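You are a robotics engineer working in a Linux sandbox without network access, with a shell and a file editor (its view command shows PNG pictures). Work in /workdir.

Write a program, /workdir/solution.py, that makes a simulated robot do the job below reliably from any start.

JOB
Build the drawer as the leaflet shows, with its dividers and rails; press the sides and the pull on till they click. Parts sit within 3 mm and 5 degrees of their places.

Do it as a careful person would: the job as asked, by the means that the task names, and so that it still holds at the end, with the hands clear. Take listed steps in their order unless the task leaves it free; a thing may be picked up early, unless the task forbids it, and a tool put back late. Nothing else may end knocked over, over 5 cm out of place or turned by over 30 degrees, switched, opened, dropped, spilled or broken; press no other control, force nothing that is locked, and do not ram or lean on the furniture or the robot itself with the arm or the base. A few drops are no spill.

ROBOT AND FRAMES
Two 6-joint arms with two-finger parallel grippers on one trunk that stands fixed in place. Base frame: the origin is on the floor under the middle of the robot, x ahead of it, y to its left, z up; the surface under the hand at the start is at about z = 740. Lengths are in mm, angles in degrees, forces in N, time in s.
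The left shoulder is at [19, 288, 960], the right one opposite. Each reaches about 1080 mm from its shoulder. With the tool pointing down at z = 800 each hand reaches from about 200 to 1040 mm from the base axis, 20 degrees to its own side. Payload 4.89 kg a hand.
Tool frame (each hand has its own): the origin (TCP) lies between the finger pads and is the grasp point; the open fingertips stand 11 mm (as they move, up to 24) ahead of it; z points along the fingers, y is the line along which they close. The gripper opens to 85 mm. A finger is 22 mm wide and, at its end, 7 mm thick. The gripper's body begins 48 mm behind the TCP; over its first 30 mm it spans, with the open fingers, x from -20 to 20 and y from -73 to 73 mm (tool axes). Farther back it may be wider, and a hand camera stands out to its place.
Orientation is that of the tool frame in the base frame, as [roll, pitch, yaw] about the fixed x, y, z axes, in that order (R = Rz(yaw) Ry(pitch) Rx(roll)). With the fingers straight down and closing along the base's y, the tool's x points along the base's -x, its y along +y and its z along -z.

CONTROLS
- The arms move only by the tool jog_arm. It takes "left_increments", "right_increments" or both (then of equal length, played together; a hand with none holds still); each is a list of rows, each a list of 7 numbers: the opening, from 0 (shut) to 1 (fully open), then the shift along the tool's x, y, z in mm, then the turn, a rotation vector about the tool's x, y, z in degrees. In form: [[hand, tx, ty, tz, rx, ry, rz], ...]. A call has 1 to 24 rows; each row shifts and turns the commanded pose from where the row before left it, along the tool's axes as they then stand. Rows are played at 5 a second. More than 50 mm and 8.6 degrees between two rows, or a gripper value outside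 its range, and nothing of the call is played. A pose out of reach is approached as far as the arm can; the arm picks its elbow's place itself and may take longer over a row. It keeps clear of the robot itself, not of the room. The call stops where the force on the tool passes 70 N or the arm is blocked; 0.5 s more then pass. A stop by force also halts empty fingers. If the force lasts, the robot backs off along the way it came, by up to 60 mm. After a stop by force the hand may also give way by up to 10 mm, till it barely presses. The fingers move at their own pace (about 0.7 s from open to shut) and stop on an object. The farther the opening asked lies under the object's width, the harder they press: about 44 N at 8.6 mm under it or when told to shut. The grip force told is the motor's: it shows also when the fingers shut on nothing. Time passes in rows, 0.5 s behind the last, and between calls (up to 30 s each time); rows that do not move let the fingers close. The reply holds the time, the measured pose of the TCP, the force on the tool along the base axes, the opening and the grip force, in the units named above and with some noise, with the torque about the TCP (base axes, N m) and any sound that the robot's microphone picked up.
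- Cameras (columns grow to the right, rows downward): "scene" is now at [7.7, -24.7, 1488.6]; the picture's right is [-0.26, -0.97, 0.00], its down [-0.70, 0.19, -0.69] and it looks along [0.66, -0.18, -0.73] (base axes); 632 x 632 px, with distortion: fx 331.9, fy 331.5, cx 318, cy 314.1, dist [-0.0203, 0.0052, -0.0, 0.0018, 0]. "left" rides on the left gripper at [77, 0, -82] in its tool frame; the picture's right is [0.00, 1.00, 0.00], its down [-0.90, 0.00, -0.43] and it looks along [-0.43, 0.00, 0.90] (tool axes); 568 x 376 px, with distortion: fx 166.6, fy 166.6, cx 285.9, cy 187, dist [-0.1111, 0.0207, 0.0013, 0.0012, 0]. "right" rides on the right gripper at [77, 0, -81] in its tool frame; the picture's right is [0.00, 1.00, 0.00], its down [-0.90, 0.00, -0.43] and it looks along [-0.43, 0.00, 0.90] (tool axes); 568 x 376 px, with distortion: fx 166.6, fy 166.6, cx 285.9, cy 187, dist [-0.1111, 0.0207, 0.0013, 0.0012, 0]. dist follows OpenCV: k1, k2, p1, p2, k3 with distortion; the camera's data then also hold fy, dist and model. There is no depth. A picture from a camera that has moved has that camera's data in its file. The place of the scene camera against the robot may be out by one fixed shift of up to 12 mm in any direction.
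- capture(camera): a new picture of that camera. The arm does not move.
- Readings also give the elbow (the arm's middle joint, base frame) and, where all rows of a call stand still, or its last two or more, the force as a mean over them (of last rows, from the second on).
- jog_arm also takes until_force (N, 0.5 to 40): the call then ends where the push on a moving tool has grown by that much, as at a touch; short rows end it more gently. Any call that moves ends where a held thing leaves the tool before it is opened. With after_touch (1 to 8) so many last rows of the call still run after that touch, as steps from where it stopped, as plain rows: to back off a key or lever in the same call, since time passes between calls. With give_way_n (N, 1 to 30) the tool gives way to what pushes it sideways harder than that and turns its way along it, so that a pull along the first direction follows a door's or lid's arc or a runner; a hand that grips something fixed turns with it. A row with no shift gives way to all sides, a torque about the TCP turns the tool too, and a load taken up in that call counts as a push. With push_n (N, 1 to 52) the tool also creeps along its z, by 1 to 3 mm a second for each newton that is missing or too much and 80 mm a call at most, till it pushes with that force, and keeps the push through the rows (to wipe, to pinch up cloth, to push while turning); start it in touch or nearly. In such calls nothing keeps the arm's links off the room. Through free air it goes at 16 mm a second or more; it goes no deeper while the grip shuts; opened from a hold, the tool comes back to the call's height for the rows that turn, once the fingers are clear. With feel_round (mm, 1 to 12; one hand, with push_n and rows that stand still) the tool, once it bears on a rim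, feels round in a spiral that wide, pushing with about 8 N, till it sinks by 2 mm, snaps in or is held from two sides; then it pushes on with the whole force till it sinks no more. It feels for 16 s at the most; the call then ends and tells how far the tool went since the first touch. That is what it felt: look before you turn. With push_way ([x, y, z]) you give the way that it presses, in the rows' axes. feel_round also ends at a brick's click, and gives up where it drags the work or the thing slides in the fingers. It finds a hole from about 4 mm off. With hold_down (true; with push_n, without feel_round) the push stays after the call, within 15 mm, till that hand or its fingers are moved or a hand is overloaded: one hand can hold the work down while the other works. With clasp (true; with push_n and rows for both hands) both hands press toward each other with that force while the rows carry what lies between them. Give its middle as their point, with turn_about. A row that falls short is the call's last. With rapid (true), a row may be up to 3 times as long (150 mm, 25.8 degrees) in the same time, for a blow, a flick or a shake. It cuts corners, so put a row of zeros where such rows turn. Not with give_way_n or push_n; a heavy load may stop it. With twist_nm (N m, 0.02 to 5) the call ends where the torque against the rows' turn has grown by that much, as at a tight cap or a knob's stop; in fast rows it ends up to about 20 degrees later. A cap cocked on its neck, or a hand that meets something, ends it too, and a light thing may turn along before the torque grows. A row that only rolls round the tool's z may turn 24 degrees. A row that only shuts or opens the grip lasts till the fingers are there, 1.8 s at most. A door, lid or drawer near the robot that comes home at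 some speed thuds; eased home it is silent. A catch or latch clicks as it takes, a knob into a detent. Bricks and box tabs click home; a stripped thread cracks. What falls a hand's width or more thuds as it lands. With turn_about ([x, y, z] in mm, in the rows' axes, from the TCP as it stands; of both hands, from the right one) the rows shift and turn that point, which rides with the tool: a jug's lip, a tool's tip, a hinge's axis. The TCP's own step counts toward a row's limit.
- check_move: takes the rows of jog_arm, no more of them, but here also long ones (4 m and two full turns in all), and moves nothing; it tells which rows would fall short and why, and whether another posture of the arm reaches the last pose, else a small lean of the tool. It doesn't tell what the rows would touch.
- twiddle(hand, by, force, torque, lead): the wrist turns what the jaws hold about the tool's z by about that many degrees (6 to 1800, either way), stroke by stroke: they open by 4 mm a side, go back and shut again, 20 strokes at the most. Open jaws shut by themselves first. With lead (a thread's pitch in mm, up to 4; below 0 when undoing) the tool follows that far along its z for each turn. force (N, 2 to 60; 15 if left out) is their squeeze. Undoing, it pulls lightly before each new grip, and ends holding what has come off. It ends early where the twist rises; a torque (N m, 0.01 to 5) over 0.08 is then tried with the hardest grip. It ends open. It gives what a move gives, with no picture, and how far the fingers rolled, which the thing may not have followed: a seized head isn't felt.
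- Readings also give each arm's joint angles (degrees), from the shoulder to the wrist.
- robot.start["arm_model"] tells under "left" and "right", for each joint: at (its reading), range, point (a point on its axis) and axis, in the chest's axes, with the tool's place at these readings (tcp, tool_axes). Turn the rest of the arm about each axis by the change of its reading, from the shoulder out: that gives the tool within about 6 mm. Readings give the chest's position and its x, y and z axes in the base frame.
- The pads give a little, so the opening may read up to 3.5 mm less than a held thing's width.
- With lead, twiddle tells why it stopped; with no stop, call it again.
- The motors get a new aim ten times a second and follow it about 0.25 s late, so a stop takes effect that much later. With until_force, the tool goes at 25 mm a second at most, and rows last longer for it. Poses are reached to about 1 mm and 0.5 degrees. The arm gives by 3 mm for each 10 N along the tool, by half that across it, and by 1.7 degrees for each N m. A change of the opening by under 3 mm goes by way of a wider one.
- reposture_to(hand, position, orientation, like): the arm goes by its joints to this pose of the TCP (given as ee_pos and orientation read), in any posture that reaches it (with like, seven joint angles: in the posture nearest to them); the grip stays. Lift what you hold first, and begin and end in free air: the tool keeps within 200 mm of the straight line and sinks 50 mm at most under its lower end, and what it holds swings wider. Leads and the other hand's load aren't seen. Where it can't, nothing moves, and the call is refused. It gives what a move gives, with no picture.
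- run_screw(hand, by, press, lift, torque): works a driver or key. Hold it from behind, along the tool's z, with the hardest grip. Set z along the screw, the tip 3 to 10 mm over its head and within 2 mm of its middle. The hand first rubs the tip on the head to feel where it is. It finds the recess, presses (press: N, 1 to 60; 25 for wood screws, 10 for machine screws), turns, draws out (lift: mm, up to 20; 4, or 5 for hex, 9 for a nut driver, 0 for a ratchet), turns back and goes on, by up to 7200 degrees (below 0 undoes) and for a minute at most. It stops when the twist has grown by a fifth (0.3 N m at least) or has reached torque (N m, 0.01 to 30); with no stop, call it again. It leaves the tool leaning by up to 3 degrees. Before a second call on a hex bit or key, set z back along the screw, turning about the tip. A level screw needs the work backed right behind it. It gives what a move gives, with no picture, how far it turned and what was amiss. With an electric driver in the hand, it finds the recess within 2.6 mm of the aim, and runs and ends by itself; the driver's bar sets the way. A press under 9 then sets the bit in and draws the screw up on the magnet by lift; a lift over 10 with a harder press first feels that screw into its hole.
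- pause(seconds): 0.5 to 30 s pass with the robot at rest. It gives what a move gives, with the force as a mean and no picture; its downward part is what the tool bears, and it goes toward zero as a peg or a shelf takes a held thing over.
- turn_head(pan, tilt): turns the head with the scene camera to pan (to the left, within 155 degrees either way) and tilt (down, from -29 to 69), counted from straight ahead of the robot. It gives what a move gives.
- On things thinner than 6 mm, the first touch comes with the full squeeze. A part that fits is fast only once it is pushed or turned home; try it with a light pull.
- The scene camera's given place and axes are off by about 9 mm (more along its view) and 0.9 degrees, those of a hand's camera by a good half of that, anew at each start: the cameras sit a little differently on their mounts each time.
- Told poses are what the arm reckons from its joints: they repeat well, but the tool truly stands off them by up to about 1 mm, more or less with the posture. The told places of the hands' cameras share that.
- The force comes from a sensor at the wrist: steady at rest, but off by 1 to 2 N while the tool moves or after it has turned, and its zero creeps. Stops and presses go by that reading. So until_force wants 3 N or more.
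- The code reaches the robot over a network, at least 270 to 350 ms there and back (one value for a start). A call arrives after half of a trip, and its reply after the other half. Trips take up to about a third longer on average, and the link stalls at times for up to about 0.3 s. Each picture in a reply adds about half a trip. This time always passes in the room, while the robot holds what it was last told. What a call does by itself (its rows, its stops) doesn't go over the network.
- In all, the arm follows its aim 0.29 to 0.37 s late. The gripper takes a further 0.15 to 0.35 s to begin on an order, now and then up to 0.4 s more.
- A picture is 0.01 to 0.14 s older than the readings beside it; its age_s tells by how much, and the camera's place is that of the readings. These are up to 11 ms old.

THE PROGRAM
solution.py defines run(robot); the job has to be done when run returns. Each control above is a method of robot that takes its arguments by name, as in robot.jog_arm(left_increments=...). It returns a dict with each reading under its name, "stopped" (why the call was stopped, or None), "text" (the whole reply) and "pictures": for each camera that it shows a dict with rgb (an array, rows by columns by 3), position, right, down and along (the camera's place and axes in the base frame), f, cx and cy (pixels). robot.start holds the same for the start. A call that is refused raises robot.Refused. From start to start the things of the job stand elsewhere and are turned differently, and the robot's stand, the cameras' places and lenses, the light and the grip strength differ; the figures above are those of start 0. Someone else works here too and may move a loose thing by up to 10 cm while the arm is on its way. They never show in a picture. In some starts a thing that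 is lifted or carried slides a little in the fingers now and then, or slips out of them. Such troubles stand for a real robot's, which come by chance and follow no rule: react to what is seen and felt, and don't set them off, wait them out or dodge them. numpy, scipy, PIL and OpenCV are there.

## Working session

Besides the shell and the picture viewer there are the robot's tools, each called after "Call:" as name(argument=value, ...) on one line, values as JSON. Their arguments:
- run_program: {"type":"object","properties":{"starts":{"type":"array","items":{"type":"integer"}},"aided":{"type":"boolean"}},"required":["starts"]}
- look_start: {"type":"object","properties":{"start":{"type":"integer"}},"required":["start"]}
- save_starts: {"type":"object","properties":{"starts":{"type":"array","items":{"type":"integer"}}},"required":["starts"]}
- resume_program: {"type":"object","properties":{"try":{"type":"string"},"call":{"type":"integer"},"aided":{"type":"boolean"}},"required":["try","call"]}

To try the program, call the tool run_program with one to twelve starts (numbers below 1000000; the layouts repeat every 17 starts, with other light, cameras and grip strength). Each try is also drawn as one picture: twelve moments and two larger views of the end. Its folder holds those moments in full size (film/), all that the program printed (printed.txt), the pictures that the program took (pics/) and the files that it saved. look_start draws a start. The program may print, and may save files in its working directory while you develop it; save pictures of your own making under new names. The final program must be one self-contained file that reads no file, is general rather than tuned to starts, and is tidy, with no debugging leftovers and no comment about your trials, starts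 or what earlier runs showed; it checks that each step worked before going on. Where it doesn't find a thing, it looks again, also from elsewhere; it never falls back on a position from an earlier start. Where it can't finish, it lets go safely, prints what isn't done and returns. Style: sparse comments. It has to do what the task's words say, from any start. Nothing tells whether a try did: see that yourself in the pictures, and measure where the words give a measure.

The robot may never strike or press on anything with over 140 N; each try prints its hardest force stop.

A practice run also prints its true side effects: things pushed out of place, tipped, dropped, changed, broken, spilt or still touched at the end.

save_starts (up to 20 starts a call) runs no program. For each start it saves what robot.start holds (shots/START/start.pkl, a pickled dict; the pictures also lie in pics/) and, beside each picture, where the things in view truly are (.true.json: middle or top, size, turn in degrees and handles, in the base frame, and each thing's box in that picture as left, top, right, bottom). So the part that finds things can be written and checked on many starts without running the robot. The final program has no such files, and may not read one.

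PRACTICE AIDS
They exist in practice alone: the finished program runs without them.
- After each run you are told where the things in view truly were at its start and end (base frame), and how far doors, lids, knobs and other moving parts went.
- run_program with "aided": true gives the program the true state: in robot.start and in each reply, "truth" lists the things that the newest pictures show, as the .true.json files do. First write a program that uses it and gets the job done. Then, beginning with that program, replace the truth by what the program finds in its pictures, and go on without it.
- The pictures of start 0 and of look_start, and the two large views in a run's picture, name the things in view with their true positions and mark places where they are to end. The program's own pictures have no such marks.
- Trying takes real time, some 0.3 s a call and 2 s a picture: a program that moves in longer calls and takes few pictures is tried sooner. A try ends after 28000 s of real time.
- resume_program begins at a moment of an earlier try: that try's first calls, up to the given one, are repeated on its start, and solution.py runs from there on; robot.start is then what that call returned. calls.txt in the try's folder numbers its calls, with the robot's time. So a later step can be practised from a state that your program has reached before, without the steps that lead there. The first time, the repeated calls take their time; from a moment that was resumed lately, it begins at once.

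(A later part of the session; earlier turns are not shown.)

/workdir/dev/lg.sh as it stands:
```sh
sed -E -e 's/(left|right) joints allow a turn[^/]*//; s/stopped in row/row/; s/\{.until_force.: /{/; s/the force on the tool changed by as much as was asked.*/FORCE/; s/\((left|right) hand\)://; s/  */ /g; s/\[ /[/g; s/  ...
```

Call:
run_program(starts=[204,213,214,216,219,211,220,212,205,217,210,215], aided=false)

```text
start 204: the program ran to its end; ended at 1315 s after 497 calls; force stops 0; side effects: none; picture: runs/032_start204/film.png
truly, at the start (base frame, mm): drawer bottom middle [690.0, -221.0, 754.0], turned -86.0 degrees; drawer back middle [771.0, -533.0, 799.0], turned -5.0 degrees; drawer front middle [765.0, -595.0, 816.0], turned -5.0 degrees; cross divider middle [671.0, 38.0, 779.0], turned 11.0 degrees; long divider middle [653.0, 128.0, 779.0], turned 11.0 degrees; cross divider middle [662.0, 83.0, 779.0], turned 11.0 degrees; long divider middle [645.0, 173.0, 779.0], turned 11.0 degrees; gallery rail middle [874.0, -65.0, 749.0], turned 171.0 degrees; gallery rail middle [760.0, -407.0, 749.0], turned -91.0 degrees; left drawer side middle [681.0, -14.0, 786.0], turned -79.0 degrees; right drawer side middle [777.0, -469.0, 786.0], turned -95.0 degrees; edge pull middle [873.0, -273.0, 749.0], turned -92.0 degrees; board rack middle [770.0, -537.0, 753.0], turned -95.0 degrees; board rack middle [663.0, 81.0, 753.0], turned -79.0 degrees
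truly, at the end (base frame, mm): drawer bottom middle [691.0, -222.0, 754.0], turned -86.0 degrees; drawer back middle [804.0, -213.0, 806.0], turned -86.0 degrees; drawer front middle [565.0, -231.0, 808.0], turned -86.0 degrees; cross divider middle [724.0, -219.0, 786.0], turned 94.0 degrees; long divider middle [679.0, -183.0, 786.0], turned 4.0 degrees; cross divider middle [640.0, -226.0, 786.0], turned -86.0 degrees; long divider middle [686.0, -263.0, 786.0], turned 4.0 degrees; gallery rail middle [677.0, -122.0, 851.0], turned -85.0 degrees; gallery rail middle [691.0, -322.0, 851.0], turned -86.0 degrees; left drawer side middle [682.0, -97.0, 794.0], turned -86.0 degrees; right drawer side middle [700.0, -347.0, 794.0], turned -86.0 degrees; edge pull middle [546.0, -233.0, 868.0], turned -86.0 degrees
the cross divider slipped out of the fingers
the long divider slipped out of the fingers
The drawer is built.

start 213: the program ran to its end; ended at 1289 s after 497 calls; force stops 0; side effects: none; picture: runs/032_start213/film.png
truly, at the start (base frame, mm): drawer bottom middle [653.0, -225.0, 754.0], turned -96.0 degrees; drawer back middle [673.0, -488.0, 799.0], turned -3.0 degrees; drawer front middle [669.0, -551.0, 816.0], turned -3.0 degrees; cross divider middle [690.0, 37.0, 779.0], turned 5.0 degrees; long divider middle [683.0, 129.0, 779.0], turned 5.0 degrees; cross divider middle [687.0, 83.0, 779.0], turned 5.0 degrees; long divider middle [679.0, 175.0, 779.0], turned 5.0 degrees; gallery rail middle [866.0, 27.0, 749.0], turned 1.0 degrees; gallery rail middle [881.0, -462.0, 749.0], turned 16.0 degrees; left drawer side middle [694.0, -16.0, 786.0], turned -85.0 degrees; right drawer side middle [676.0, -424.0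, 786.0], turned -93.0 degrees; edge pull middle [863.0, -213.0, 749.0], turned -98.0 degrees; board rack middle [687.0, 81.0, 753.0], turned -85.0 degrees; board rack middle [673.0, -492.0, 753.0], turned -93.0 degrees
truly, at the end (base frame, mm): drawer bottom middle [653.0, -225.0, 754.0], turned -96.0 degrees; drawer back middle [766.0, -237.0, 806.0], turned -96.0 degrees; drawer front middle [527.0, -213.0, 808.0], turned -96.0 degrees; cross divider middle [686.0, -228.0, 786.0], turned 84.0 degrees; long divider middle [648.0, -185.0, 786.0], turned -6.0 degrees; cross divider middle [602.0, -220.0, 786.0], turned 84.0 degrees; long divider middle [640.0, -264.0, 786.0], turned -6.0 degrees; gallery rail middle [637.0, -325.0, 851.0], turned -96.0 degrees; gallery rail middle [657.0, -126.0, 851.0], turned 84.0 degrees; left drawer side middle [666.0, -101.0, 794.0], turned -96.0 degrees; right drawer side middle [641.0, -350.0, 794.0], turned -96.0 degrees; edge pull middle [508.0, -211.0, 868.0], turned -96.0 degrees; board rack middle [673.0, -492.0, 753.0], turned -93.0 degrees
the rail is not where it was seen
the pull slipped out of the fingers
The drawer is built.

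start 214: the program ran to its end; ended at 1142 s after 436 calls; force stops 0; side effects: drawer front is still touched; picture: runs/032_start214/film.png
truly, at the start (base frame, mm): drawer bottom middle [665.0, -196.0, 754.0], turned 96.0 degrees; drawer back middle [638.0, -472.0, 799.0], turned 1.0 degrees; drawer front middle [670.0, -690.0, 807.0], turned -155.0 degrees; cross divider middle [712.0, 56.0, 779.0], turned 6.0 degrees; long divider middle [701.0, 147.0, 779.0], turned 6.0 degrees; cross divider middle [707.0, 101.0, 779.0], turned 6.0 degrees; long divider middle [696.0, 193.0, 779.0], turned 6.0 degrees; gallery rail middle [899.0, 122.0, 749.0], turned 173.0 degrees; gallery rail middle [869.0, -442.0, 749.0], turned 167.0 degrees; left drawer side middle [718.0, 3.0, 786.0], turned -84.0 degrees; right drawer side middle [636.0, -407.0, 786.0], turned -89.0 degrees; edge pull middle [878.0, -162.0, 749.0], turned -92.0 degrees; board rack middle [707.0, 99.0, 753.0], turned -84.0 degrees; board rack middle [638.0, -476.0, 753.0], turned -89.0 degrees
truly, at the end (base frame, mm): drawer bottom middle [664.0, -194.0, 754.0], turned 97.0 degrees; drawer back middle [552.0, -207.0, 806.0], turned 97.0 degrees; drawer front middle [750.0, -310.0, 999.0], turned 34.0 degrees; cross divider middle [632.0, -198.0, 786.0], turned 97.0 degrees; long divider middle [678.0, -233.0, 786.0], turned 7.0 degrees; cross divider middle [715.0, -189.0, 786.0], turned 97.0 degrees; long divider middle [669.0, -154.0, 786.0], turned 7.0 degrees; gallery rail middle [899.0, 122.0, 749.0], turned 173.0 degrees; gallery rail middle [895.0, -447.0, 745.0], turned -3.0 degrees; left drawer side middle [679.0, -318.0, 794.0], turned 97.0 degrees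; right drawer side middle [650.0, -70.0, 794.0], turned 97.0 degrees; edge pull middle [878.0, -162.0, 749.0], turned -92.0 degrees; board rack middle [644.0, -474.0, 753.0], turned -88.0 degrees; drawer leaflet middle [1046.0, -290.0, 873.0], turned -83.0 degrees
the front slipped out of the fingers
the front slipped out of the fingers
the front has something in the fingers' way
the front has something in the fingers' way
the front cannot be made out in the fingers
the right arm does not get to [ 659. -550.  786.]
the right arm does not get to [ 659. -550.  786.]
the right arm does not get to [ 659. -550.  786.]
the right arm does not get to [ 659. -550.  786.]
the right arm does not get to [ 659. -550.  786.]
the front does not get into its place
the right arm does not get to [ 659. -550.  786.]
the right arm does not get to [ 659. -550.  786.]
the right arm does not get to [ 659. -550.  786.]
Not done: front, rail, rail, pull

start 216: the program ran to its end; ended at 1189 s after 454 calls; force stops 0; side effects: none; picture: runs/032_start216/film.png
truly, at the start (base frame, mm): drawer bottom middle [727.0, -174.0, 754.0], turned -83.0 degrees; drawer back middle [712.0, -451.0, 799.0], turned 18.0 degrees; drawer front middle [731.0, -510.0, 816.0], turned 18.0 degrees; cross divider middle [703.0, 133.0, 779.0], turned -10.0 degrees; long divider middle [718.0, 224.0, 779.0], turned -10.0 degrees; cross divider middle [710.0, 179.0, 779.0], turned -10.0 degrees; long divider middle [726.0, 269.0, 779.0], turned -10.0 degrees; gallery rail middle [968.0, 121.0, 749.0], turned 151.0 degrees; gallery rail middle [927.0, -361.0, 749.0], turned 1.0 degrees; left drawer side middle [700.0, 8.0, 777.0], turned 89.0 degrees; right drawer side middle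 [693.0, -389.0, 786.0], turned -72.0 degrees; edge pull middle [927.0, -120.0, 749.0], turned -95.0 degrees; board rack middle [710.0, 177.0, 753.0], turned -100.0 degrees; board rack middle [713.0, -455.0, 753.0], turned -72.0 degrees
truly, at the end (base frame, mm): drawer bottom middle [726.0, -176.0, 754.0], turned -83.0 degrees; drawer back middle [838.0, -161.0, 806.0], turned -83.0 degrees; drawer front middle [600.0, -192.0, 808.0], turned -83.0 degrees; cross divider middle [759.0, -171.0, 786.0], turned -83.0 degrees; long divider middle [723.0, -217.0, 786.0], turned 8.0 degrees; cross divider middle [676.0, -182.0, 786.0], turned -83.0 degrees; long divider middle [712.0, -137.0, 786.0], turned 7.0 degrees; gallery rail middle [733.0, -275.0, 851.0], turned 97.0 degrees; gallery rail middle [707.0, -78.0, 851.0], turned -83.0 degrees; left drawer side middle [711.0, -52.0, 794.0], turned -83.0 degrees; right drawer side middle [742.0, -300.0, 794.0], turned -83.0 degrees; edge pull middle [582.0, -194.0, 868.0], turned -83.0 degrees
The drawer is built.

start 219: the program ran to its end; ended at 1396 s after 507 calls; force stops 0; side effects: none; picture: runs/032_start219/film.png
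truly, at the start (base frame, mm): drawer bottom middle [736.0, -186.0, 754.0], turned -90.0 degrees; drawer back middle [720.0, -427.0, 799.0], turned 4.0 degrees; drawer front middle [724.0, -489.0, 816.0], turned 4.0 degrees; cross divider middle [780.0, 121.0, 779.0], turned 3.0 degrees; long divider middle [774.0, 213.0, 779.0], turned 3.0 degrees; cross divider middle [777.0, 167.0, 779.0], turned 3.0 degrees; long divider middle [772.0, 259.0, 779.0], turned 3.0 degrees; gallery rail middle [933.0, 23.0, 749.0], turned -2.0 degrees; gallery rail middle [922.0, -385.0, 749.0], turned -4.0 degrees; left drawer side middle [783.0, 68.0, 786.0], turned -87.0 degrees; right drawer side middle [701.0, -610.0, 777.0], turned 97.0 degrees; edge pull middle [912.0, -179.0, 749.0], turned -85.0 degrees; board rack middle [777.0, 165.0, 753.0], turned -87.0 degrees; board rack middle [720.0, -431.0, 753.0], turned -86.0 degrees
truly, at the end (base frame, mm): drawer bottom middle [735.0, -187.0, 754.0], turned -91.0 degrees; drawer back middle [848.0, -189.0, 806.0], turned -91.0 degrees; drawer front middle [608.0, -185.0, 808.0], turned -91.0 degrees; cross divider middle [768.0, -189.0, 786.0], turned 89.0 degrees; long divider middle [725.0, -228.0, 786.0], turned -1.0 degrees; cross divider middle [684.0, -187.0, 786.0], turned -91.0 degrees; long divider middle [727.0, -148.0, 786.0], turned -1.0 degrees; gallery rail middle [730.0, -87.0, 851.0], turned 89.0 degrees; gallery rail middle [726.0, -287.0, 851.0], turned -91.0 degrees; left drawer side middle [737.0, -63.0, 794.0], turned -91.0 degrees; right drawer side middle [732.0, -312.0, 794.0], turned -91.0 degrees; edge pull middle [589.0, -185.0, 868.0], turned -91.0 degrees
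no right side is seen where a hand can take it
the cross divider slipped out of the fingers
no rail is seen where a hand can take it
The drawer is built.

start 211: the program ran to its end; ended at 1235 s after 459 calls; force stops 0; side effects: none; picture: runs/032_start211/film.png
truly, at the start (base frame, mm): drawer bottom middle [712.0, -250.0, 754.0], turned 6.0 degrees; drawer back middle [750.0, -505.0, 799.0], turned 0.0 degrees; drawer front middle [817.0, -666.0, 807.0], turned 3.0 degrees; cross divider middle [716.0, 87.0, 779.0], turned -2.0 degrees; long divider middle [719.0, 179.0, 779.0], turned -2.0 degrees; cross divider middle [717.0, 133.0, 779.0], turned -2.0 degrees; long divider middle [720.0, 225.0, 779.0], turned -2.0 degrees; gallery rail middle [875.0, 39.0, 749.0], turned -1.0 degrees; gallery rail middle [910.0, -385.0, 749.0], turned 177.0 degrees; left drawer side middle [689.0, -48.0, 777.0], turned -88.0 degrees; right drawer side middle [750.0, -440.0, 786.0], turned -90.0 degrees; edge pull middle [935.0, -121.0, 749.0], turned -89.0 degrees; board rack middle [717.0, 131.0, 753.0], turned -92.0 degrees; board rack middle [750.0, -509.0, 753.0], turned -90.0 degrees
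truly, at the end (base frame, mm): drawer bottom middle [712.0, -253.0, 754.0], turned 5.0 degrees; drawer back middle [703.0, -140.0, 806.0], turned 5.0 degrees; drawer front middle [723.0, -379.0, 808.0], turned 5.0 degrees; cross divider middle [710.0, -220.0, 786.0], turned 5.0 degrees; long divider middle [673.0, -265.0, 786.0], turned -85.0 degrees; cross divider middle [717.0, -304.0, 786.0], turned 5.0 degrees; long divider middle [753.0, -258.0, 786.0], turned -85.0 degrees; gallery rail middle [613.0, -267.0, 851.0], turned 5.0 degrees; gallery rail middle [812.0, -251.0, 851.0], turned -175.0 degrees; left drawer side middle [588.0, -264.0, 794.0], turned 5.0 degrees; right drawer side middle [837.0, -242.0, 794.0], turned 5.0 degrees; edge pull middle [725.0, -398.0, 868.0], turned 5.0 degrees
The drawer is built.

start 220: the program ran to its end; ended at 1200 s after 468 calls; force stops 0; side effects: none; picture: runs/032_start220/film.png
truly, at the start (base frame, mm): drawer bottom middle [681.0, -213.0, 754.0], turned -85.0 degrees; drawer back middle [679.0, -507.0, 799.0], turned -12.0 degrees; drawer front middle [666.0, -567.0, 816.0], turned -12.0 degrees; cross divider middle [643.0, 91.0, 779.0], turned -6.0 degrees; long divider middle [653.0, 182.0, 779.0], turned -6.0 degrees; cross divider middle [648.0, 136.0, 779.0], turned -6.0 degrees; long divider middle [658.0, 228.0, 779.0], turned -6.0 degrees; gallery rail middle [867.0, -31.0, 749.0], turned 3.0 degrees; gallery rail middle [887.0, -512.0, 749.0], turned 175.0 degrees; left drawer side middle [638.0, 38.0, 786.0], turned -96.0 degrees; right drawer side middle [726.0, -687.0, 777.0], turned 106.0 degrees; edge pull middle [902.0, -269.0, 749.0], turned -104.0 degrees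; board rack middle [648.0, 134.0, 753.0], turned -96.0 degrees; board rack middle [678.0, -510.0, 753.0], turned -102.0 degrees
truly, at the end (base frame, mm): drawer bottom middle [682.0, -214.0, 754.0], turned -85.0 degrees; drawer back middle [794.0, -203.0, 806.0], turned -85.0 degrees; drawer front middle [556.0, -226.0, 808.0], turned -85.0 degrees; cross divider middle [715.0, -211.0, 786.0], turned -85.0 degrees; long divider middle [669.0, -175.0, 786.0], turned 5.0 degrees; cross divider middle [631.0, -219.0, 786.0], turned -85.0 degrees; long divider middle [676.0, -255.0, 786.0], turned 5.0 degrees; gallery rail middle [685.0, -314.0, 851.0], turned 95.0 degrees; gallery rail middle [666.0, -115.0, 851.0], turned 95.0 degrees; left drawer side middle [670.0, -90.0, 794.0], turned -85.0 degrees; right drawer side middle [693.0, -339.0, 794.0], turned -85.0 degrees; edge pull middle [537.0, -228.0, 868.0], turned -84.0 degrees
the rail is not where it was seen
The drawer is built.

start 212: the program ran to its end; ended at 1193 s after 450 calls; force stops 0; side effects: none; picture: runs/032_start212/film.png
truly, at the start (base frame, mm): drawer bottom middle [722.0, -253.0, 754.0], turned -98.0 degrees; drawer back middle [768.0, -544.0, 799.0], turned 2.0 degrees; drawer front middle [727.0, -749.0, 807.0], turned -19.0 degrees; cross divider middle [701.0, 17.0, 779.0], turned 8.0 degrees; long divider middle [688.0, 108.0, 779.0], turned 8.0 degrees; cross divider middle [695.0, 63.0, 779.0], turned 8.0 degrees; long divider middle [682.0, 154.0, 779.0], turned 8.0 degrees; gallery rail middle [907.0, -75.0, 749.0], turned -4.0 degrees; gallery rail middle [981.0, -515.0, 749.0], turned 173.0 degrees; left drawer side middle [714.0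, -70.0, 777.0], turned 92.0 degrees; right drawer side middle [766.0, -479.0, 786.0], turned -88.0 degrees; edge pull middle [949.0, -301.0, 749.0], turned -102.0 degrees; board rack middle [695.0, 61.0, 753.0], turned -82.0 degrees; board rack middle [768.0, -548.0, 753.0], turned -88.0 degrees
truly, at the end (base frame, mm): drawer bottom middle [720.0, -253.0, 754.0], turned -98.0 degrees; drawer back middle [832.0, -267.0, 806.0], turned -98.0 degrees; drawer front middle [594.0, -235.0, 808.0], turned -98.0 degrees; cross divider middle [753.0, -257.0, 786.0], turned 82.0 degrees; long divider middle [717.0, -211.0, 786.0], turned -7.0 degrees; cross divider middle [669.0, -246.0, 786.0], turned 82.0 degrees; long divider middle [706.0, -291.0, 786.0], turned -7.0 degrees; gallery rail middle [726.0, -152.0, 851.0], turned -98.0 degrees; gallery rail middle [700.0, -350.0, 851.0], turned -98.0 degrees; left drawer side middle [737.0, -129.0, 794.0], turned -98.0 degrees; right drawer side middle [703.0, -376.0, 794.0], turned -98.0 degrees; edge pull middle [576.0, -233.0, 868.0], turned -97.0 degrees
The drawer is built.

start 205: the program ran to its end; ended at 1041 s after 353 calls; force stops 0; side effects: none; picture: runs/032_start205/film.png
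truly, at the start (base frame, mm): drawer bottom middle [660.0, -205.0, 754.0], turned -97.0 degrees; drawer back middle [710.0, -529.0, 799.0], turned 1.0 degrees; drawer front middle [711.0, -591.0, 816.0], turned 1.0 degrees; cross divider middle [675.0, 100.0, 779.0], turned -1.0 degrees; long divider middle [676.0, 192.0, 779.0], turned -1.0 degrees; cross divider middle [675.0, 146.0, 779.0], turned -1.0 degrees; long divider middle [676.0, 238.0, 779.0], turned -1.0 degrees; gallery rail middle [883.0, 183.0, 749.0], turned -28.0 degrees; gallery rail middle [879.0, -344.0, 749.0], turned 179.0 degrees; left drawer side middle [674.0, 47.0, 786.0], turned -91.0 degrees; right drawer side middle [709.0, -464.0, 786.0], turned -89.0 degrees; edge pull middle [848.0, -110.0, 749.0], turned -96.0 degrees; board rack middle [710.0, -533.0, 753.0], turned -89.0 degrees; board rack middle [675.0, 144.0, 753.0], turned -91.0 degrees
truly, at the end (base frame, mm): drawer bottom middle [660.0, -206.0, 754.0], turned -97.0 degrees; drawer back middle [772.0, -218.0, 806.0], turned -96.0 degrees; drawer front middle [711.0, -591.0, 816.0], turned 1.0 degrees; cross divider middle [692.0, -210.0, 786.0], turned 84.0 degrees; long divider middle [684.0, 160.0, 779.0], turned 2.0 degrees; cross divider middle [750.0, -33.0, 744.0], turned 2.0 degrees; long divider middle [685.0, 205.0, 779.0], turned 2.0 degrees; gallery rail middle [883.0, 183.0, 749.0], turned -28.0 degrees; gallery rail middle [879.0, -344.0, 749.0], turned 179.0 degrees; left drawer side middle [674.0, -82.0, 794.0], turned -96.0 degrees; right drawer side middle [645.0, -330.0, 794.0], turned -97.0 degrees; edge pull middle [855.0, -123.0, 749.0], turned -99.0 degrees
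the cross divider slipped out of the fingers
the cross divider has something in the fingers' way
the cross divider has something in the fingers' way
the cross divider did not get between the fingers
no cross divider is seen where a hand can take it
no cross divider is seen where a hand can take it
the cross divider did not get between the fingers
no cross divider is seen where a hand can take it
no cross divider is seen where a hand can take it
no cross divider is seen where a hand can take it
the cross divider does not get into its place
Not done: cross divider, long divider, long divider, front, rail, rail, pull

start 217: the program ran to its end; ended at 1188 s after 460 calls; force stops 0; side effects: none; picture: runs/032_start217/film.png
truly, at the start (base frame, mm): drawer bottom middle [658.0, -121.0, 754.0], turned -94.0 degrees; drawer back middle [699.0, -373.0, 799.0], turned -6.0 degrees; drawer front middle [693.0, -435.0, 816.0], turned -6.0 degrees; cross divider middle [652.0, 129.0, 779.0], turned -7.0 degrees; long divider middle [664.0, 221.0, 779.0], turned -7.0 degrees; cross divider middle [658.0, 175.0, 779.0], turned -7.0 degrees; long divider middle [670.0, 266.0, 779.0], turned -7.0 degrees; gallery rail middle [878.0, 80.0, 749.0], turned 2.0 degrees; gallery rail middle [882.0, -355.0, 749.0], turned -2.0 degrees; left drawer side middle [666.0, 350.0, 777.0], turned -95.0 degrees; right drawer side middle [705.0, -309.0, 786.0], turned -96.0 degrees; edge pull middle [841.0, -125.0, 749.0], turned -98.0 degrees; board rack middle [658.0, 173.0, 753.0], turned -97.0 degrees; board rack middle [699.0, -377.0, 753.0], turned -96.0 degrees; drawer leaflet middle [1005.0, -112.0, 873.0], turned -90.0 degrees
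truly, at the end (base frame, mm): drawer bottom middle [658.0, -121.0, 754.0], turned -95.0 degrees; drawer back middle [770.0, -130.0, 806.0], turned -95.0 degrees; drawer front middle [531.0, -111.0, 808.0], turned -95.0 degrees; cross divider middle [607.0, -117.0, 786.0], turned -95.0 degrees; long divider middle [646.0, -160.0, 786.0], turned -5.0 degrees; cross divider middle [691.0, -124.0, 786.0], turned -95.0 degrees; long divider middle [652.0, -80.0, 786.0], turned -5.0 degrees; gallery rail middle [643.0, -220.0, 851.0], turned 85.0 degrees; gallery rail middle [659.0, -21.0, 851.0], turned 85.0 degrees; left drawer side middle [668.0, 4.0, 794.0], turned -94.0 degrees; right drawer side middle [648.0, -245.0, 794.0], turned -95.0 degrees; edge pull middle [513.0, -109.0, 868.0], turned -95.0 degrees
The drawer is built.

start 210: the program ran to its end; ended at 1353 s after 521 calls; force stops 0; side effects: none; picture: runs/032_start210/film.png
truly, at the start (base frame, mm): drawer bottom middle [714.0, -159.0, 754.0], turned -84.0 degrees; drawer back middle [743.0, -465.0, 799.0], turned -6.0 degrees; drawer front middle [736.0, -527.0, 816.0], turned -6.0 degrees; cross divider middle [736.0, 135.0, 779.0], turned 2.0 degrees; long divider middle [733.0, 227.0, 779.0], turned 2.0 degrees; cross divider middle [734.0, 181.0, 779.0], turned 2.0 degrees; long divider middle [732.0, 273.0, 779.0], turned 2.0 degrees; gallery rail middle [936.0, -24.0, 749.0], turned -15.0 degrees; gallery rail middle [769.0, -330.0, 749.0], turned -91.0 degrees; left drawer side middle [738.0, 82.0, 786.0], turned -88.0 degrees; right drawer side middle [750.0, -400.0, 786.0], turned -96.0 degrees; edge pull middle [911.0, -227.0, 749.0], turned -96.0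 degrees; board rack middle [735.0, 179.0, 753.0], turned -88.0 degrees
truly, at the end (base frame, mm): drawer bottom middle [714.0, -160.0, 754.0], turned -84.0 degrees; drawer back middle [826.0, -148.0, 806.0], turned -85.0 degrees; drawer front middle [587.0, -172.0, 808.0], turned -84.0 degrees; cross divider middle [746.0, -157.0, 786.0], turned -85.0 degrees; long divider middle [708.0, -201.0, 786.0], turned 5.0 degrees; cross divider middle [663.0, -165.0, 786.0], turned -85.0 degrees; long divider middle [701.0, -121.0, 786.0], turned 5.0 degrees; gallery rail middle [697.0, -61.0, 851.0], turned -84.0 degrees; gallery rail middle [717.0, -260.0, 851.0], turned -84.0 degrees; left drawer side middle [702.0, -35.0, 794.0], turned -84.0 degrees; right drawer side middle [726.0, -284.0, 794.0], turned -84.0 degrees; edge pull middle [569.0, -174.0, 868.0], turned -85.0 degrees
the long divider slipped out of the fingers
the pull slipped out of the fingers
The drawer is built.

start 215: the program ran to its end; ended at 1255 s after 485 calls; force stops 0; side effects: none; picture: runs/032_start215/film.png
truly, at the start (base frame, mm): drawer bottom middle [726.0, 348.0, 754.0], turned 35.0 degrees; drawer back middle [932.0, 193.0, 799.0], turned 44.0 degrees; drawer front middle [975.0, 148.0, 816.0], turned 44.0 degrees; cross divider middle [516.0, 531.0, 779.0], turned 48.0 degrees; long divider middle [448.0, 592.0, 779.0], turned 48.0 degrees; cross divider middle [482.0, 562.0, 779.0], turned 48.0 degrees; long divider middle [414.0, 623.0, 779.0], turned 48.0 degrees; gallery rail middle [702.0, 665.0, 749.0], turned 44.0 degrees; gallery rail middle [1022.0, 365.0, 749.0], turned 41.0 degrees; left drawer side middle [556.0, 495.0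, 786.0], turned -42.0 degrees; right drawer side middle [887.0, 240.0, 786.0], turned -46.0 degrees; edge pull middle [872.0, 505.0, 749.0], turned -45.0 degrees; board rack middle [484.0, 560.0, 753.0], turned -42.0 degrees
truly, at the end (base frame, mm): drawer bottom middle [725.0, 345.0, 754.0], turned 35.0 degrees; drawer back middle [661.0, 439.0, 806.0], turned 35.0 degrees; drawer front middle [797.0, 241.0, 808.0], turned 35.0 degrees; cross divider middle [754.0, 303.0, 786.0], turned 35.0 degrees; long divider middle [763.0, 360.0, 786.0], turned 125.0 degrees; cross divider middle [706.0, 372.0, 786.0], turned 35.0 degrees; long divider middle [697.0, 315.0, 786.0], turned 124.0 degrees; gallery rail middle [646.0, 284.0, 851.0], turned 35.0 degrees; gallery rail middle [810.0, 398.0, 851.0], turned 35.0 degrees; left drawer side middle [622.0, 274.0, 794.0], turned 35.0 degrees; right drawer side middle [828.0, 417.0, 794.0], turned 35.0 degrees; edge pull middle [808.0, 225.0, 868.0], turned 35.0 degrees; board rack middle [484.0, 560.0, 753.0], turned -42.0 degrees
The drawer is built.
```

```bash
cd /workdir && cat dev/lg2.sh && awk '/^STEP front/{f=1} f' runs/032_start214/log.txt | cut -c1-330 | head -70
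```

```text
sh /workdir/dev/lg.sh $1 900 | grep -v "^ line\|^ insert\|FORCE$\|^set \|^capture\|^calib\|^overview\|^take TROUBLE\|^take_stock\|^work\|^build\|^set_in\|^ sits True" | sed -E 's/array//g; s/\.([],])/\1/g; s/\. / /g; s/, \([46], [^)]*\)//g; s/[()]//g; s/the commanded pose.*//; s/ divider/D/g; s/ T \[[^]]*\]//; s/ like .*//' | cut -c1-${2:-220}
STEP front call 302
  there #128 [ 666.6 -681.2  874.  -155.3] [0.63 0.55] like 0.99
  there #129 [ 666.6 -681.3  874.  -155.3] [0.63 0.54 0.66] like 1.00
take front None right grip [10.  0. -8.] (180.0, array([0., 0.])) gap 38.0 18.0 held [  10.24    0.      8.5     0.     -0.   -180.  ] F [-0.7  0.6 -5.5] call 312 41s
   jog 313 r 19 {} [ 698.5 -454.3 1029.5] F [-1.1  0.2  0.6] T [-0.05 -0.13  0.02] gap 0.0 right joints allow a turn about the tool's z of: [160.0, -180.0] / heard: thud / stopped in row 12 (right hand): the held thing left the tool; the commanded pose is now the measured one
set_in TROUBLE the front slipped out of the fingers
search #135 [(array([ 668., -582.,  874.,    0.,   -0., -175.]), array([ 667.9, -582.4,  807. ]), (4, 4, 0, 3, 0, 1.5))] TRUE [] 146s
  there #136 [ 669.  -582.2  874.  -175.5] [0.61 0.6 ] like 0.98
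  there #137 [ 669.  -582.1  874.  -175.5] [0.59 0.6  0.6 ] like 0.98
take front None right grip [10.  0. -8.] (180.0, array([0., 0.])) gap 38.0 18.0 held [  10.35    0.      7.92    0.16   -0.   -180.  ] F [ 0.2  0.4 -5.4] call 334 68s
   jog 335 r 16 {} [ 690.9 -436.5 1033.1] F [-0.5  0.7  0. ] T [-0.08 -0.05  0.  ] gap 0.0 right joints allow a turn about the tool's z of: [160.0, -180.0] / heard: thud / stopped in row 9 (right hand): the held thing left the tool; the commanded pose is now the measured one
set_in TROUBLE the front slipped out of the fingers
search #143 [(array([ 722., -327.,  774.,   -5., -120., -120.]), array([ 727.5, -393.8,  773.7]), (6, 3, 3, 4, 2, 2))] TRUE [] 146s
  there #144 [ 721.5 -327.3  773.5 -175. ] [0.65 0.72] like 0.50
  there #145 [ 721.4 -327.3  773.7 -174.9] [0.65 0.71 0.66] like 0.50
   jog 355 r 13 {'until_force': 10} [ 716.4 -464.7  803. ] F [0.8 2.  1.4] T [ 0.04 -0.02  0.  ] gap 54.7 right joints allow a turn about the tool's z of: [10.0, -330.0] / stopped in row 8 (right hand): the force on the tool changed by as much as was asked; the commanded pose now lies on the row's line, as far along as the tool 
take TROUBLE the front has something in the fingers' way
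search #151 [(array([ 722., -327.,  774.,   -5., -120., -120.]), array([ 727.5, -393.6,  773.5]), (6, 3, 3, 4, 2, 2))] TRUE [] 110s
  there #152 [ 721.9 -326.8  773.4 -174.9] [0.61 0.72] like 0.50
  there #153 [ 722.  -326.7  773.9 -175. ] [0.62 0.71 0.66] like 0.50
   jog 375 r 13 {'until_force': 10} [ 694.7 -455.5  797.1] F [-0.4  0.2 -0.1] T [-0.01 -0.05 -0.04] gap 55.2 right joints allow a turn about the tool's z of: [190.0, -150.0] / stopped in row 13 (right hand): the force on the tool changed by as much as was asked; the commanded pose now lies on the row's line, as far along as the 
take TROUBLE the front has something in the fingers' way
search #159 [(array([ 724., -325.,  774.,   -4., -120., -119.]), array([ 730.5, -392. ,  773.7]), (6, 3, 3, 4, 2, 2))] TRUE [] 144s
  there #160 [ 723.7 -325.6  773.9 -174.1] [0.63 0.7 ] like 0.50
  there #161 [ 723.7 -325.6  774.  -174.1] [0.63 0.7  0.66] like 0.50
take front None right grip [ -23.64   13.28 -125.77] (-72.10515958236057, array([-86.7 , -94.62])) gap 47.809986595594296 20.9 held [  92.25    0.   -104.63  172.9     0.     50.06] F [ 0.1 -1.3  0.5] call 397 72s
locate TROUBLE the front cannot be made out in the fingers
hand_over TROUBLE the front cannot be made out in the fingers
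   jog 406 r 24 {} [ 663.  -298.7 1035.5] F [ 4.5  2.6 -7.8] T [-0.01 -0.28  0.31] gap 18.0 right hand out of reach, approached as far as the arm can: row 13 (row 13: joint 4 at its end (1 is at the shoulder); short by 20.0 mm and 5.0 degrees) / right joints allow a turn about the tool's z of: [150.0, -200.0]
   jog 407 r 14 {} [ 663.7 -300.6 1033.8] F [ 5.1  2.2 -6.8] T [-0.12 -0.2   0.41] gap 18.0 right hand out of reach, approached as far as the arm can: row 1 (row 1: joint 4 at its end (1 is at the shoulder); short by 25.0 mm and 5.0 degrees) / right joints allow a turn about the tool's z of: [150.0, -200.0]
   jog 408 r 14 {} [ 664.3 -302.1 1032.6] F [ 4.3  2.2 -7.4] T [-0.07 -0.24  0.33] gap 18.0 right hand out of reach, approached as far as the arm can: row 1 (row 1: joint 4 at its end (1 is at the shoulder); short by 24.0 mm and 5.0 degrees) / right joints allow a turn about the tool's z of: [150.0, -200.0]
put_back TROUBLE the right arm does not get to [ 659. -550.  786.]
let_go TROUBLE the right arm does not get to [ 659. -550.  786.]
take_stock TROUBLE the right arm does not get to [ 659. -550.  786.]
   jog 410 r 21 {} [ 665.4 -305.1 1033.4] F [ 4.1  3.  -7.6] T [-0.02 -0.25  0.22] gap 18.0 right hand out of reach, approached as far as the arm can: row 1 (row 1: joint 4 at its end (1 is at the shoulder); short by 16.0 mm and 4.0 degrees) / right joints allow a turn about the tool's z of: [150.0, -200.0]
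   jog 411 r 14 {} [ 666.3 -306.6 1031.1] F [ 4.1  3.1 -6.4] T [-0.13 -0.14  0.21] gap 18.0 right hand out of reach, approached as far as the arm can: row 1 (row 1: joint 4 at its end (1 is at the shoulder); short by 24.0 mm and 5.0 degrees) / right joints allow a turn about the tool's z of: [150.0, -200.0]
   jog 412 r 14 {} [ 667.1 -308.9 1029.6] F [ 4.4  2.4 -6.7] T [-0.12 -0.18  0.29] gap 18.0 right hand out of reach, approached as far as the arm can: row 1 (row 1: joint 4 at its end (1 is at the shoulder); short by 24.0 mm and 5.0 degrees) / right joints allow a turn about the tool's z of: [150.0, -200.0]
put_back TROUBLE the right arm does not get to [ 659. -550.  786.]
let_go TROUBLE the right arm does not get to [ 659. -550.  786.]
take_stock TROUBLE the right arm does not get to [ 659. -550.  786.]
   jog 414 r 21 {} [ 667.9 -311.7 1030.3] F [ 4.5  2.7 -7.3] T [-0.04 -0.24  0.26] gap 18.0 right hand out of reach, approached as far as the arm can: row 1 (row 1: joint 4 at its end (1 is at the shoulder); short by 16.0 mm and 4.0 degrees) / right joints allow a turn about the tool's z of: [150.0, -200.0]
   jog 415 r 14 {} [ 668.4 -313.3 1027.9] F [ 4.3  2.8 -7. ] T [-0.08 -0.2   0.24] gap 18.0 right hand out of reach, approached as far as the arm can: row 1 (row 1: joint 4 at its end (1 is at the shoulder); short by 24.0 mm and 5.0 degrees) / right joints allow a turn about the tool's z of: [150.0, -190.0]
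   jog 416 r 14 {} [ 670.  -315.5 1026.6] F [ 3.7  3.3 -6.6] T [-0.1  -0.15  0.12] gap 18.0 right hand out of reach, approached as far as the arm can: row 1 (row 1: joint 4 at its end (1 is at the shoulder); short by 24.0 mm and 5.0 degrees) / right joints allow a turn about the tool's z of: [150.0, -190.0]
put_back TROUBLE the right arm does not get to [ 659. -550.  786.]
let_go TROUBLE the right arm does not get to [ 659. -550.  786.]
take_stock TROUBLE the right arm does not get to [ 659. -550.  786.]
   jog 418 r 21 {} [ 670.8 -319.4 1030.7] F [ 5.   3.1 -7.4] T [-0.04 -0.25  0.26] gap 18.0 right hand out of reach, approached as far as the arm can: row 2 (row 2: joint 4 at its end (1 is at the shoulder); short by 16.0 mm and 5.0 degrees) / right joints allow a turn about the tool's z of: [150.0, -190.0]
   jog 419 r 13 {} [ 671.2 -320.7 1029.5] F [ 4.5  3.1 -7.2] T [-0.05 -0.22  0.19] gap 18.0 right hand out of reach, approached as far as the arm can: row 1 (row 1: joint 4 at its end (1 is at the shoulder); short by 25.0 mm and 5.0 degrees) / right joints allow a turn about the tool's z of: [150.0, -190.0]
   jog 420 r 13 {} [ 672.7 -322.3 1026.9] F [ 4.6  3.1 -7.3] T [-0.04 -0.23  0.21] gap 18.0 right hand out of reach, approached as far as the arm can: row 1 (row 1: joint 4 at its end (1 is at the shoulder); short by 25.0 mm and 5.0 degrees) / right joints allow a turn about the tool's z of: [150.0, -190.0]
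put_back TROUBLE the right arm does not get to [ 659. -550.  786.]
let_go TROUBLE the right arm does not get to [ 659. -550.  786.]
take_stock TROUBLE the right arm does not get to [ 659. -550.  786.]
   jog 422 r 21 {} [ 673.4 -325.5 1031.2] F [ 3.9  3.3 -7.2] T [-0.04 -0.2   0.1 ] gap 18.0 right hand out of reach, approached as far as the arm can: row 2 (row 2: joint 4 at its end (1 is at the shoulder); short by 16.0 mm and 4.0 degrees) / right joints allow a turn about the tool's z of: [150.0, -190.0]
   jog 423 r 13 {} [ 673.9 -327.5 1029.4] F [ 4.2  2.9 -7.4] T [-0.03 -0.24  0.16] gap 18.0 right hand out of reach, approached as far as the arm can: row 1 (row 1: joint 4 at its end (1 is at the shoulder); short by 25.0 mm and 5.0 degrees) / right joints allow a turn about the tool's z of: [150.0, -190.0]
   jog 424 r 13 {} [ 675.5 -329.9 1026.9] F [ 4.   3.2 -6.8] T [-0.08 -0.17  0.12] gap 18.0 right hand out of reach, approached as far as the arm can: row 1 (row 1: joint 4 at its end (1 is at the shoulder); short by 25.0 mm and 5.0 degrees) / right joints allow a turn about the tool's z of: [150.0, -190.0]
put_back TROUBLE the right arm does not get to [ 659. -550.  786.]
let_go TROUBLE the right arm does not get to [ 659. -550.  786.]
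take_stock TROUBLE the right arm does not get to [ 659. -550.  786.]
build TROUBLE the front does not get into its place
work TROUBLE the front does not get into its place
   jog 426 r 21 {} [ 675.3 -332.6 1031.3] F [ 5.1  2.7 -6.6] T [-0.12 -0.17  0.24] gap 18.0 right hand out of reach, approached as far as the arm can: row 2 (row 2: joint 4 at its end (1 is at the shoulder); short by 15.0 mm and 4.0 degrees) / right joints allow a turn about the tool's z of: [150.0, -190.0]
   jog 427 r 13 {} [ 677.2 -334.8 1029.6] F [ 4.5  2.9 -6.9] T [-0.07 -0.19  0.17] gap 18.0 right hand out of reach, approached as far as the arm can: row 1 (row 1: joint 4 at its end (1 is at the shoulder); short by 25.0 mm and 5.0 degrees) / right joints allow a turn about the tool's z of: [150.0, -190.0]
   jog 428 r 13 {} [ 677.3 -336.2 1027.3] F [ 4.6  2.8 -6.9] T [-0.08 -0.19  0.19] gap 18.0 right hand out of reach, approached as far as the arm can: row 1 (row 1: joint 4 at its end (1 is at the shoulder); short by 25.0 mm and 5.0 degrees) / right joints allow a turn about the tool's z of: [150.0, -190.0]
put_back TROUBLE the right arm does not get to [ 659. -550.  786.]
let_go TROUBLE the right arm does not get to [ 659. -550.  786.]
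   jog 430 r 21 {} [ 678.3 -339.1 1031.2] F [ 4.6  2.3 -7. ] T [-0.08 -0.21  0.23] gap 18.0 right hand out of reach, approached as far as the arm can: row 2 (row 2: joint 4 at its end (1 is at the shoulder); short by 15.0 mm and 4.0 degrees) / right joints allow a turn about the tool's z of: [150.0, -190.0]
   jog 431 r 12 {} [ 678.7 -340.6 1029.8] F [ 4.7  2.4 -6.8] T [-0.08 -0.18  0.22] gap 18.0 right hand out of reach, approached as far as the arm can: row 1 (row 1: joint 4 at its end (1 is at the shoulder); short by 28.0 mm and 5.0 degrees) / right joints allow a turn about the tool's z of: [150.0, -190.0]
   jog 432 r 12 {} [ 679.1 -342.3 1028.7] F [ 4.8  2.9 -6.6] T [-0.09 -0.17  0.18] gap 18.0 right hand out of reach, approached as far as the arm can: row 1 (row 1: joint 4 at its end (1 is at the shoulder); short by 27.0 mm and 5.0 degrees) / right joints allow a turn about the tool's z of: [150.0, -190.0]
put_back TROUBLE the right arm does not get to [ 659. -550.  786.]
let_go TROUBLE the right arm does not get to [ 659. -550.  786.]
```

```bash
cd /workdir && awk '/^STEP cross/{c++} c>=2' runs/032_start205/log.txt | cut -c1-330 | head -70; grep -h END runs/032_start*/log.txt
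```

```text
STEP cross divider call 178
  there #78 [676.4 146.5 809.   -0.8] [0.58 0.67] like 0.94
  there #79 [676.4 146.5 809.   -0.8] [0.58 0.67 0.73] like 0.95
take cross divider None right grip [-20.   0.  -8.] (0.0, array([0., 0.])) gap 28.0 8.1 held [20.14  0.    8.57  0.   -0.2   0.  ] F [ 0.1 -0.4 -1.7] call 187 24s
   jog 188 r 17 {} [ 656.5 -135.4  982.4] F [-1.3  0.4  0.1] T [-0.08 -0.3   0.13] gap 0.0 right joints allow a turn about the tool's z of: [220.0, -120.0] / stopped in row 15 (right hand): the held thing left the tool; the commanded pose is now the measured one
set_in TROUBLE the cross divider slipped out of the fingers
search #85 [(array([699., -34., 744.,  90.,   0.,   0.]), array([698.4,  -4. , 744. ]), (4, 0, 4, 0, 1.5, 0))] TRUE [] 91s
  there #86 [697.5 -33.4 744.    0.5] [0.75 0.74] like 0.57
  there #87 [697.5 -33.5 744.    0.5] [0.74 0.75 0.68] like 0.58
   jog 209 l 13 {'until_force': 10} [757.1  -5.  778.1] F [0.4 0.8 2.5] T [ 0.08  0.04 -0.01] gap 80.7 left joints allow a turn about the tool's z of: [10.0, -330.0] / stopped in row 12 (left hand): the force on the tool changed by as much as was asked; the commanded pose now lies on the row's line, as far along as the tool got
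take TROUBLE the cross divider has something in the fingers' way
search #93 [(array([699., -34., 744.,  90.,   0.,   0.]), array([698.5,  -3.9, 744. ]), (4, 0, 4, 0, 1.5, 0))] TRUE [] 87s
  there #94 [697.3 -33.4 744.    0.5] [0.74 0.76] like 0.64
  there #95 [697.4 -33.6 744.    0.5] [0.73 0.76 0.75] like 0.61
   jog 232 l 13 {'until_force': 10} [736.2  -3.8 781. ] F [-0.1 -0.9  1.6] T [0.08 0.06 0.01] gap 73.1 left joints allow a turn about the tool's z of: [10.0, -330.0] / stopped in row 11 (left hand): the force on the tool changed by as much as was asked; the commanded pose now lies on the row's line, as far along as the tool got
take TROUBLE the cross divider has something in the fingers' way
search #101 [(array([699., -34., 744.,  90.,   0.,   0.]), array([698.5,  -3.8, 744. ]), (4, 0, 4, 0, 1.5, 0))] TRUE [] 67s
  there #102 [697.9 -33.4 744.    0.4] [0.73 0.61] like 0.51
  there #103 [698.  -33.4 744.    0.4] [0.73 0.61 0.64] like 0.51
take TROUBLE the cross divider did not get between the fingers
search #109 [(array([ 680.,  163.,  749., -180.,    1.,   -0.]), array([680.2, 162.6, 778.9]), (6, 3, 3, 4, 2, 2))] TRUE [] 119s
drag [680.3 162.8 748.9  -0.9] 1513s
search #114 [(array([696., -62., 743.,  89.,  -1.,  -0.]), array([696.5, -31.6, 742.3]), (6, 3, 3, 4, 2, 2))] TRUE [] 70s
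   jog 285 r 18 {'until_force': 4} [697.  -31.3 772.1] F [-0.9  0.   1.4] T [ 0.02 -0.09  0.02] gap 0.0 right joints allow a turn about the tool's z of: [240.0, -100.0] / stopped in row 12 (right hand): the force on the tool changed by as much as was asked; the commanded pose now lies on the row's line, as far along as the tool 
  slide right [52.28 29.45  0.  ] [748.5  -3.1 772. ] (89.80008726650692, array([ 0.1, -0.1])) F [-5.8 -5.7 18.3]
drag [748.2 -33.2 742.9  -0.6] 90s
search #119 [(array([750., -33., 744.,  90.,   3.,   3.]), array([748.6,  -3.4, 744. ]), (4, 0, 4, 0, 1.5, 0))] TRUE [] 59s
  there #120 [749.3 -33.  744.    3.4] [0.75 0.73] like 0.62
  there #121 [749.2 -33.1 744.    3.4] [0.75 0.73 0.7 ] like 0.62
take TROUBLE the cross divider did not get between the fingers
search #127 [(array([ 679.,  161.,  749., -180.,   -2.,   -0.]), array([679.3, 160.6, 778.6]), (6, 3, 3, 4, 2, 2))] TRUE [] 64s
drag [679.4 160.7 748.6   1.5] 1220s
search #132 [(array([ 677.,  160.,  749., -180.,   -3.,   -0.]), array([677.3, 160.3, 779. ]), (6, 3, 3, 4, 2, 2))] TRUE [] 65s
drag [677.4 160.3 749.    1.7] 1195s
search #137 [(array([ 677.,  161.,  749., -180.,   -3.,    0.]), array([677.4, 160.5, 779.1]), (6, 3, 3, 4, 2, 2))] TRUE [] 56s
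drag [677.3 160.6 749.1   1.8] 1180s
build TROUBLE the cross divider does not get into its place
work TROUBLE the cross divider does not get into its place
END 353 calls 137 shots 8593 s jog 983 capture 249
END 497 calls 205 shots 3753 s jog 1443 capture 381
END 353 calls 137 shots 8593 s jog 983 capture 249
END 521 calls 217 shots 3996 s jog 1640 capture 410
END 459 calls 193 shots 3599 s jog 1423 capture 383
END 450 calls 189 shots 3540 s jog 1362 capture 366
END 497 calls 209 shots 3722 s jog 1459 capture 405
END 436 calls 164 shots 3543 s jog 1234 capture 310
END 485 calls 201 shots 3736 s jog 1571 capture 397
END 454 calls 189 shots 3484 s jog 1338 capture 359
END 460 calls 189 shots 3452 s jog 1354 capture 360
END 507 calls 210 shots 4435 s jog 1555 capture 402
END 468 calls 197 shots 3585 s jog 1418 capture 398
```

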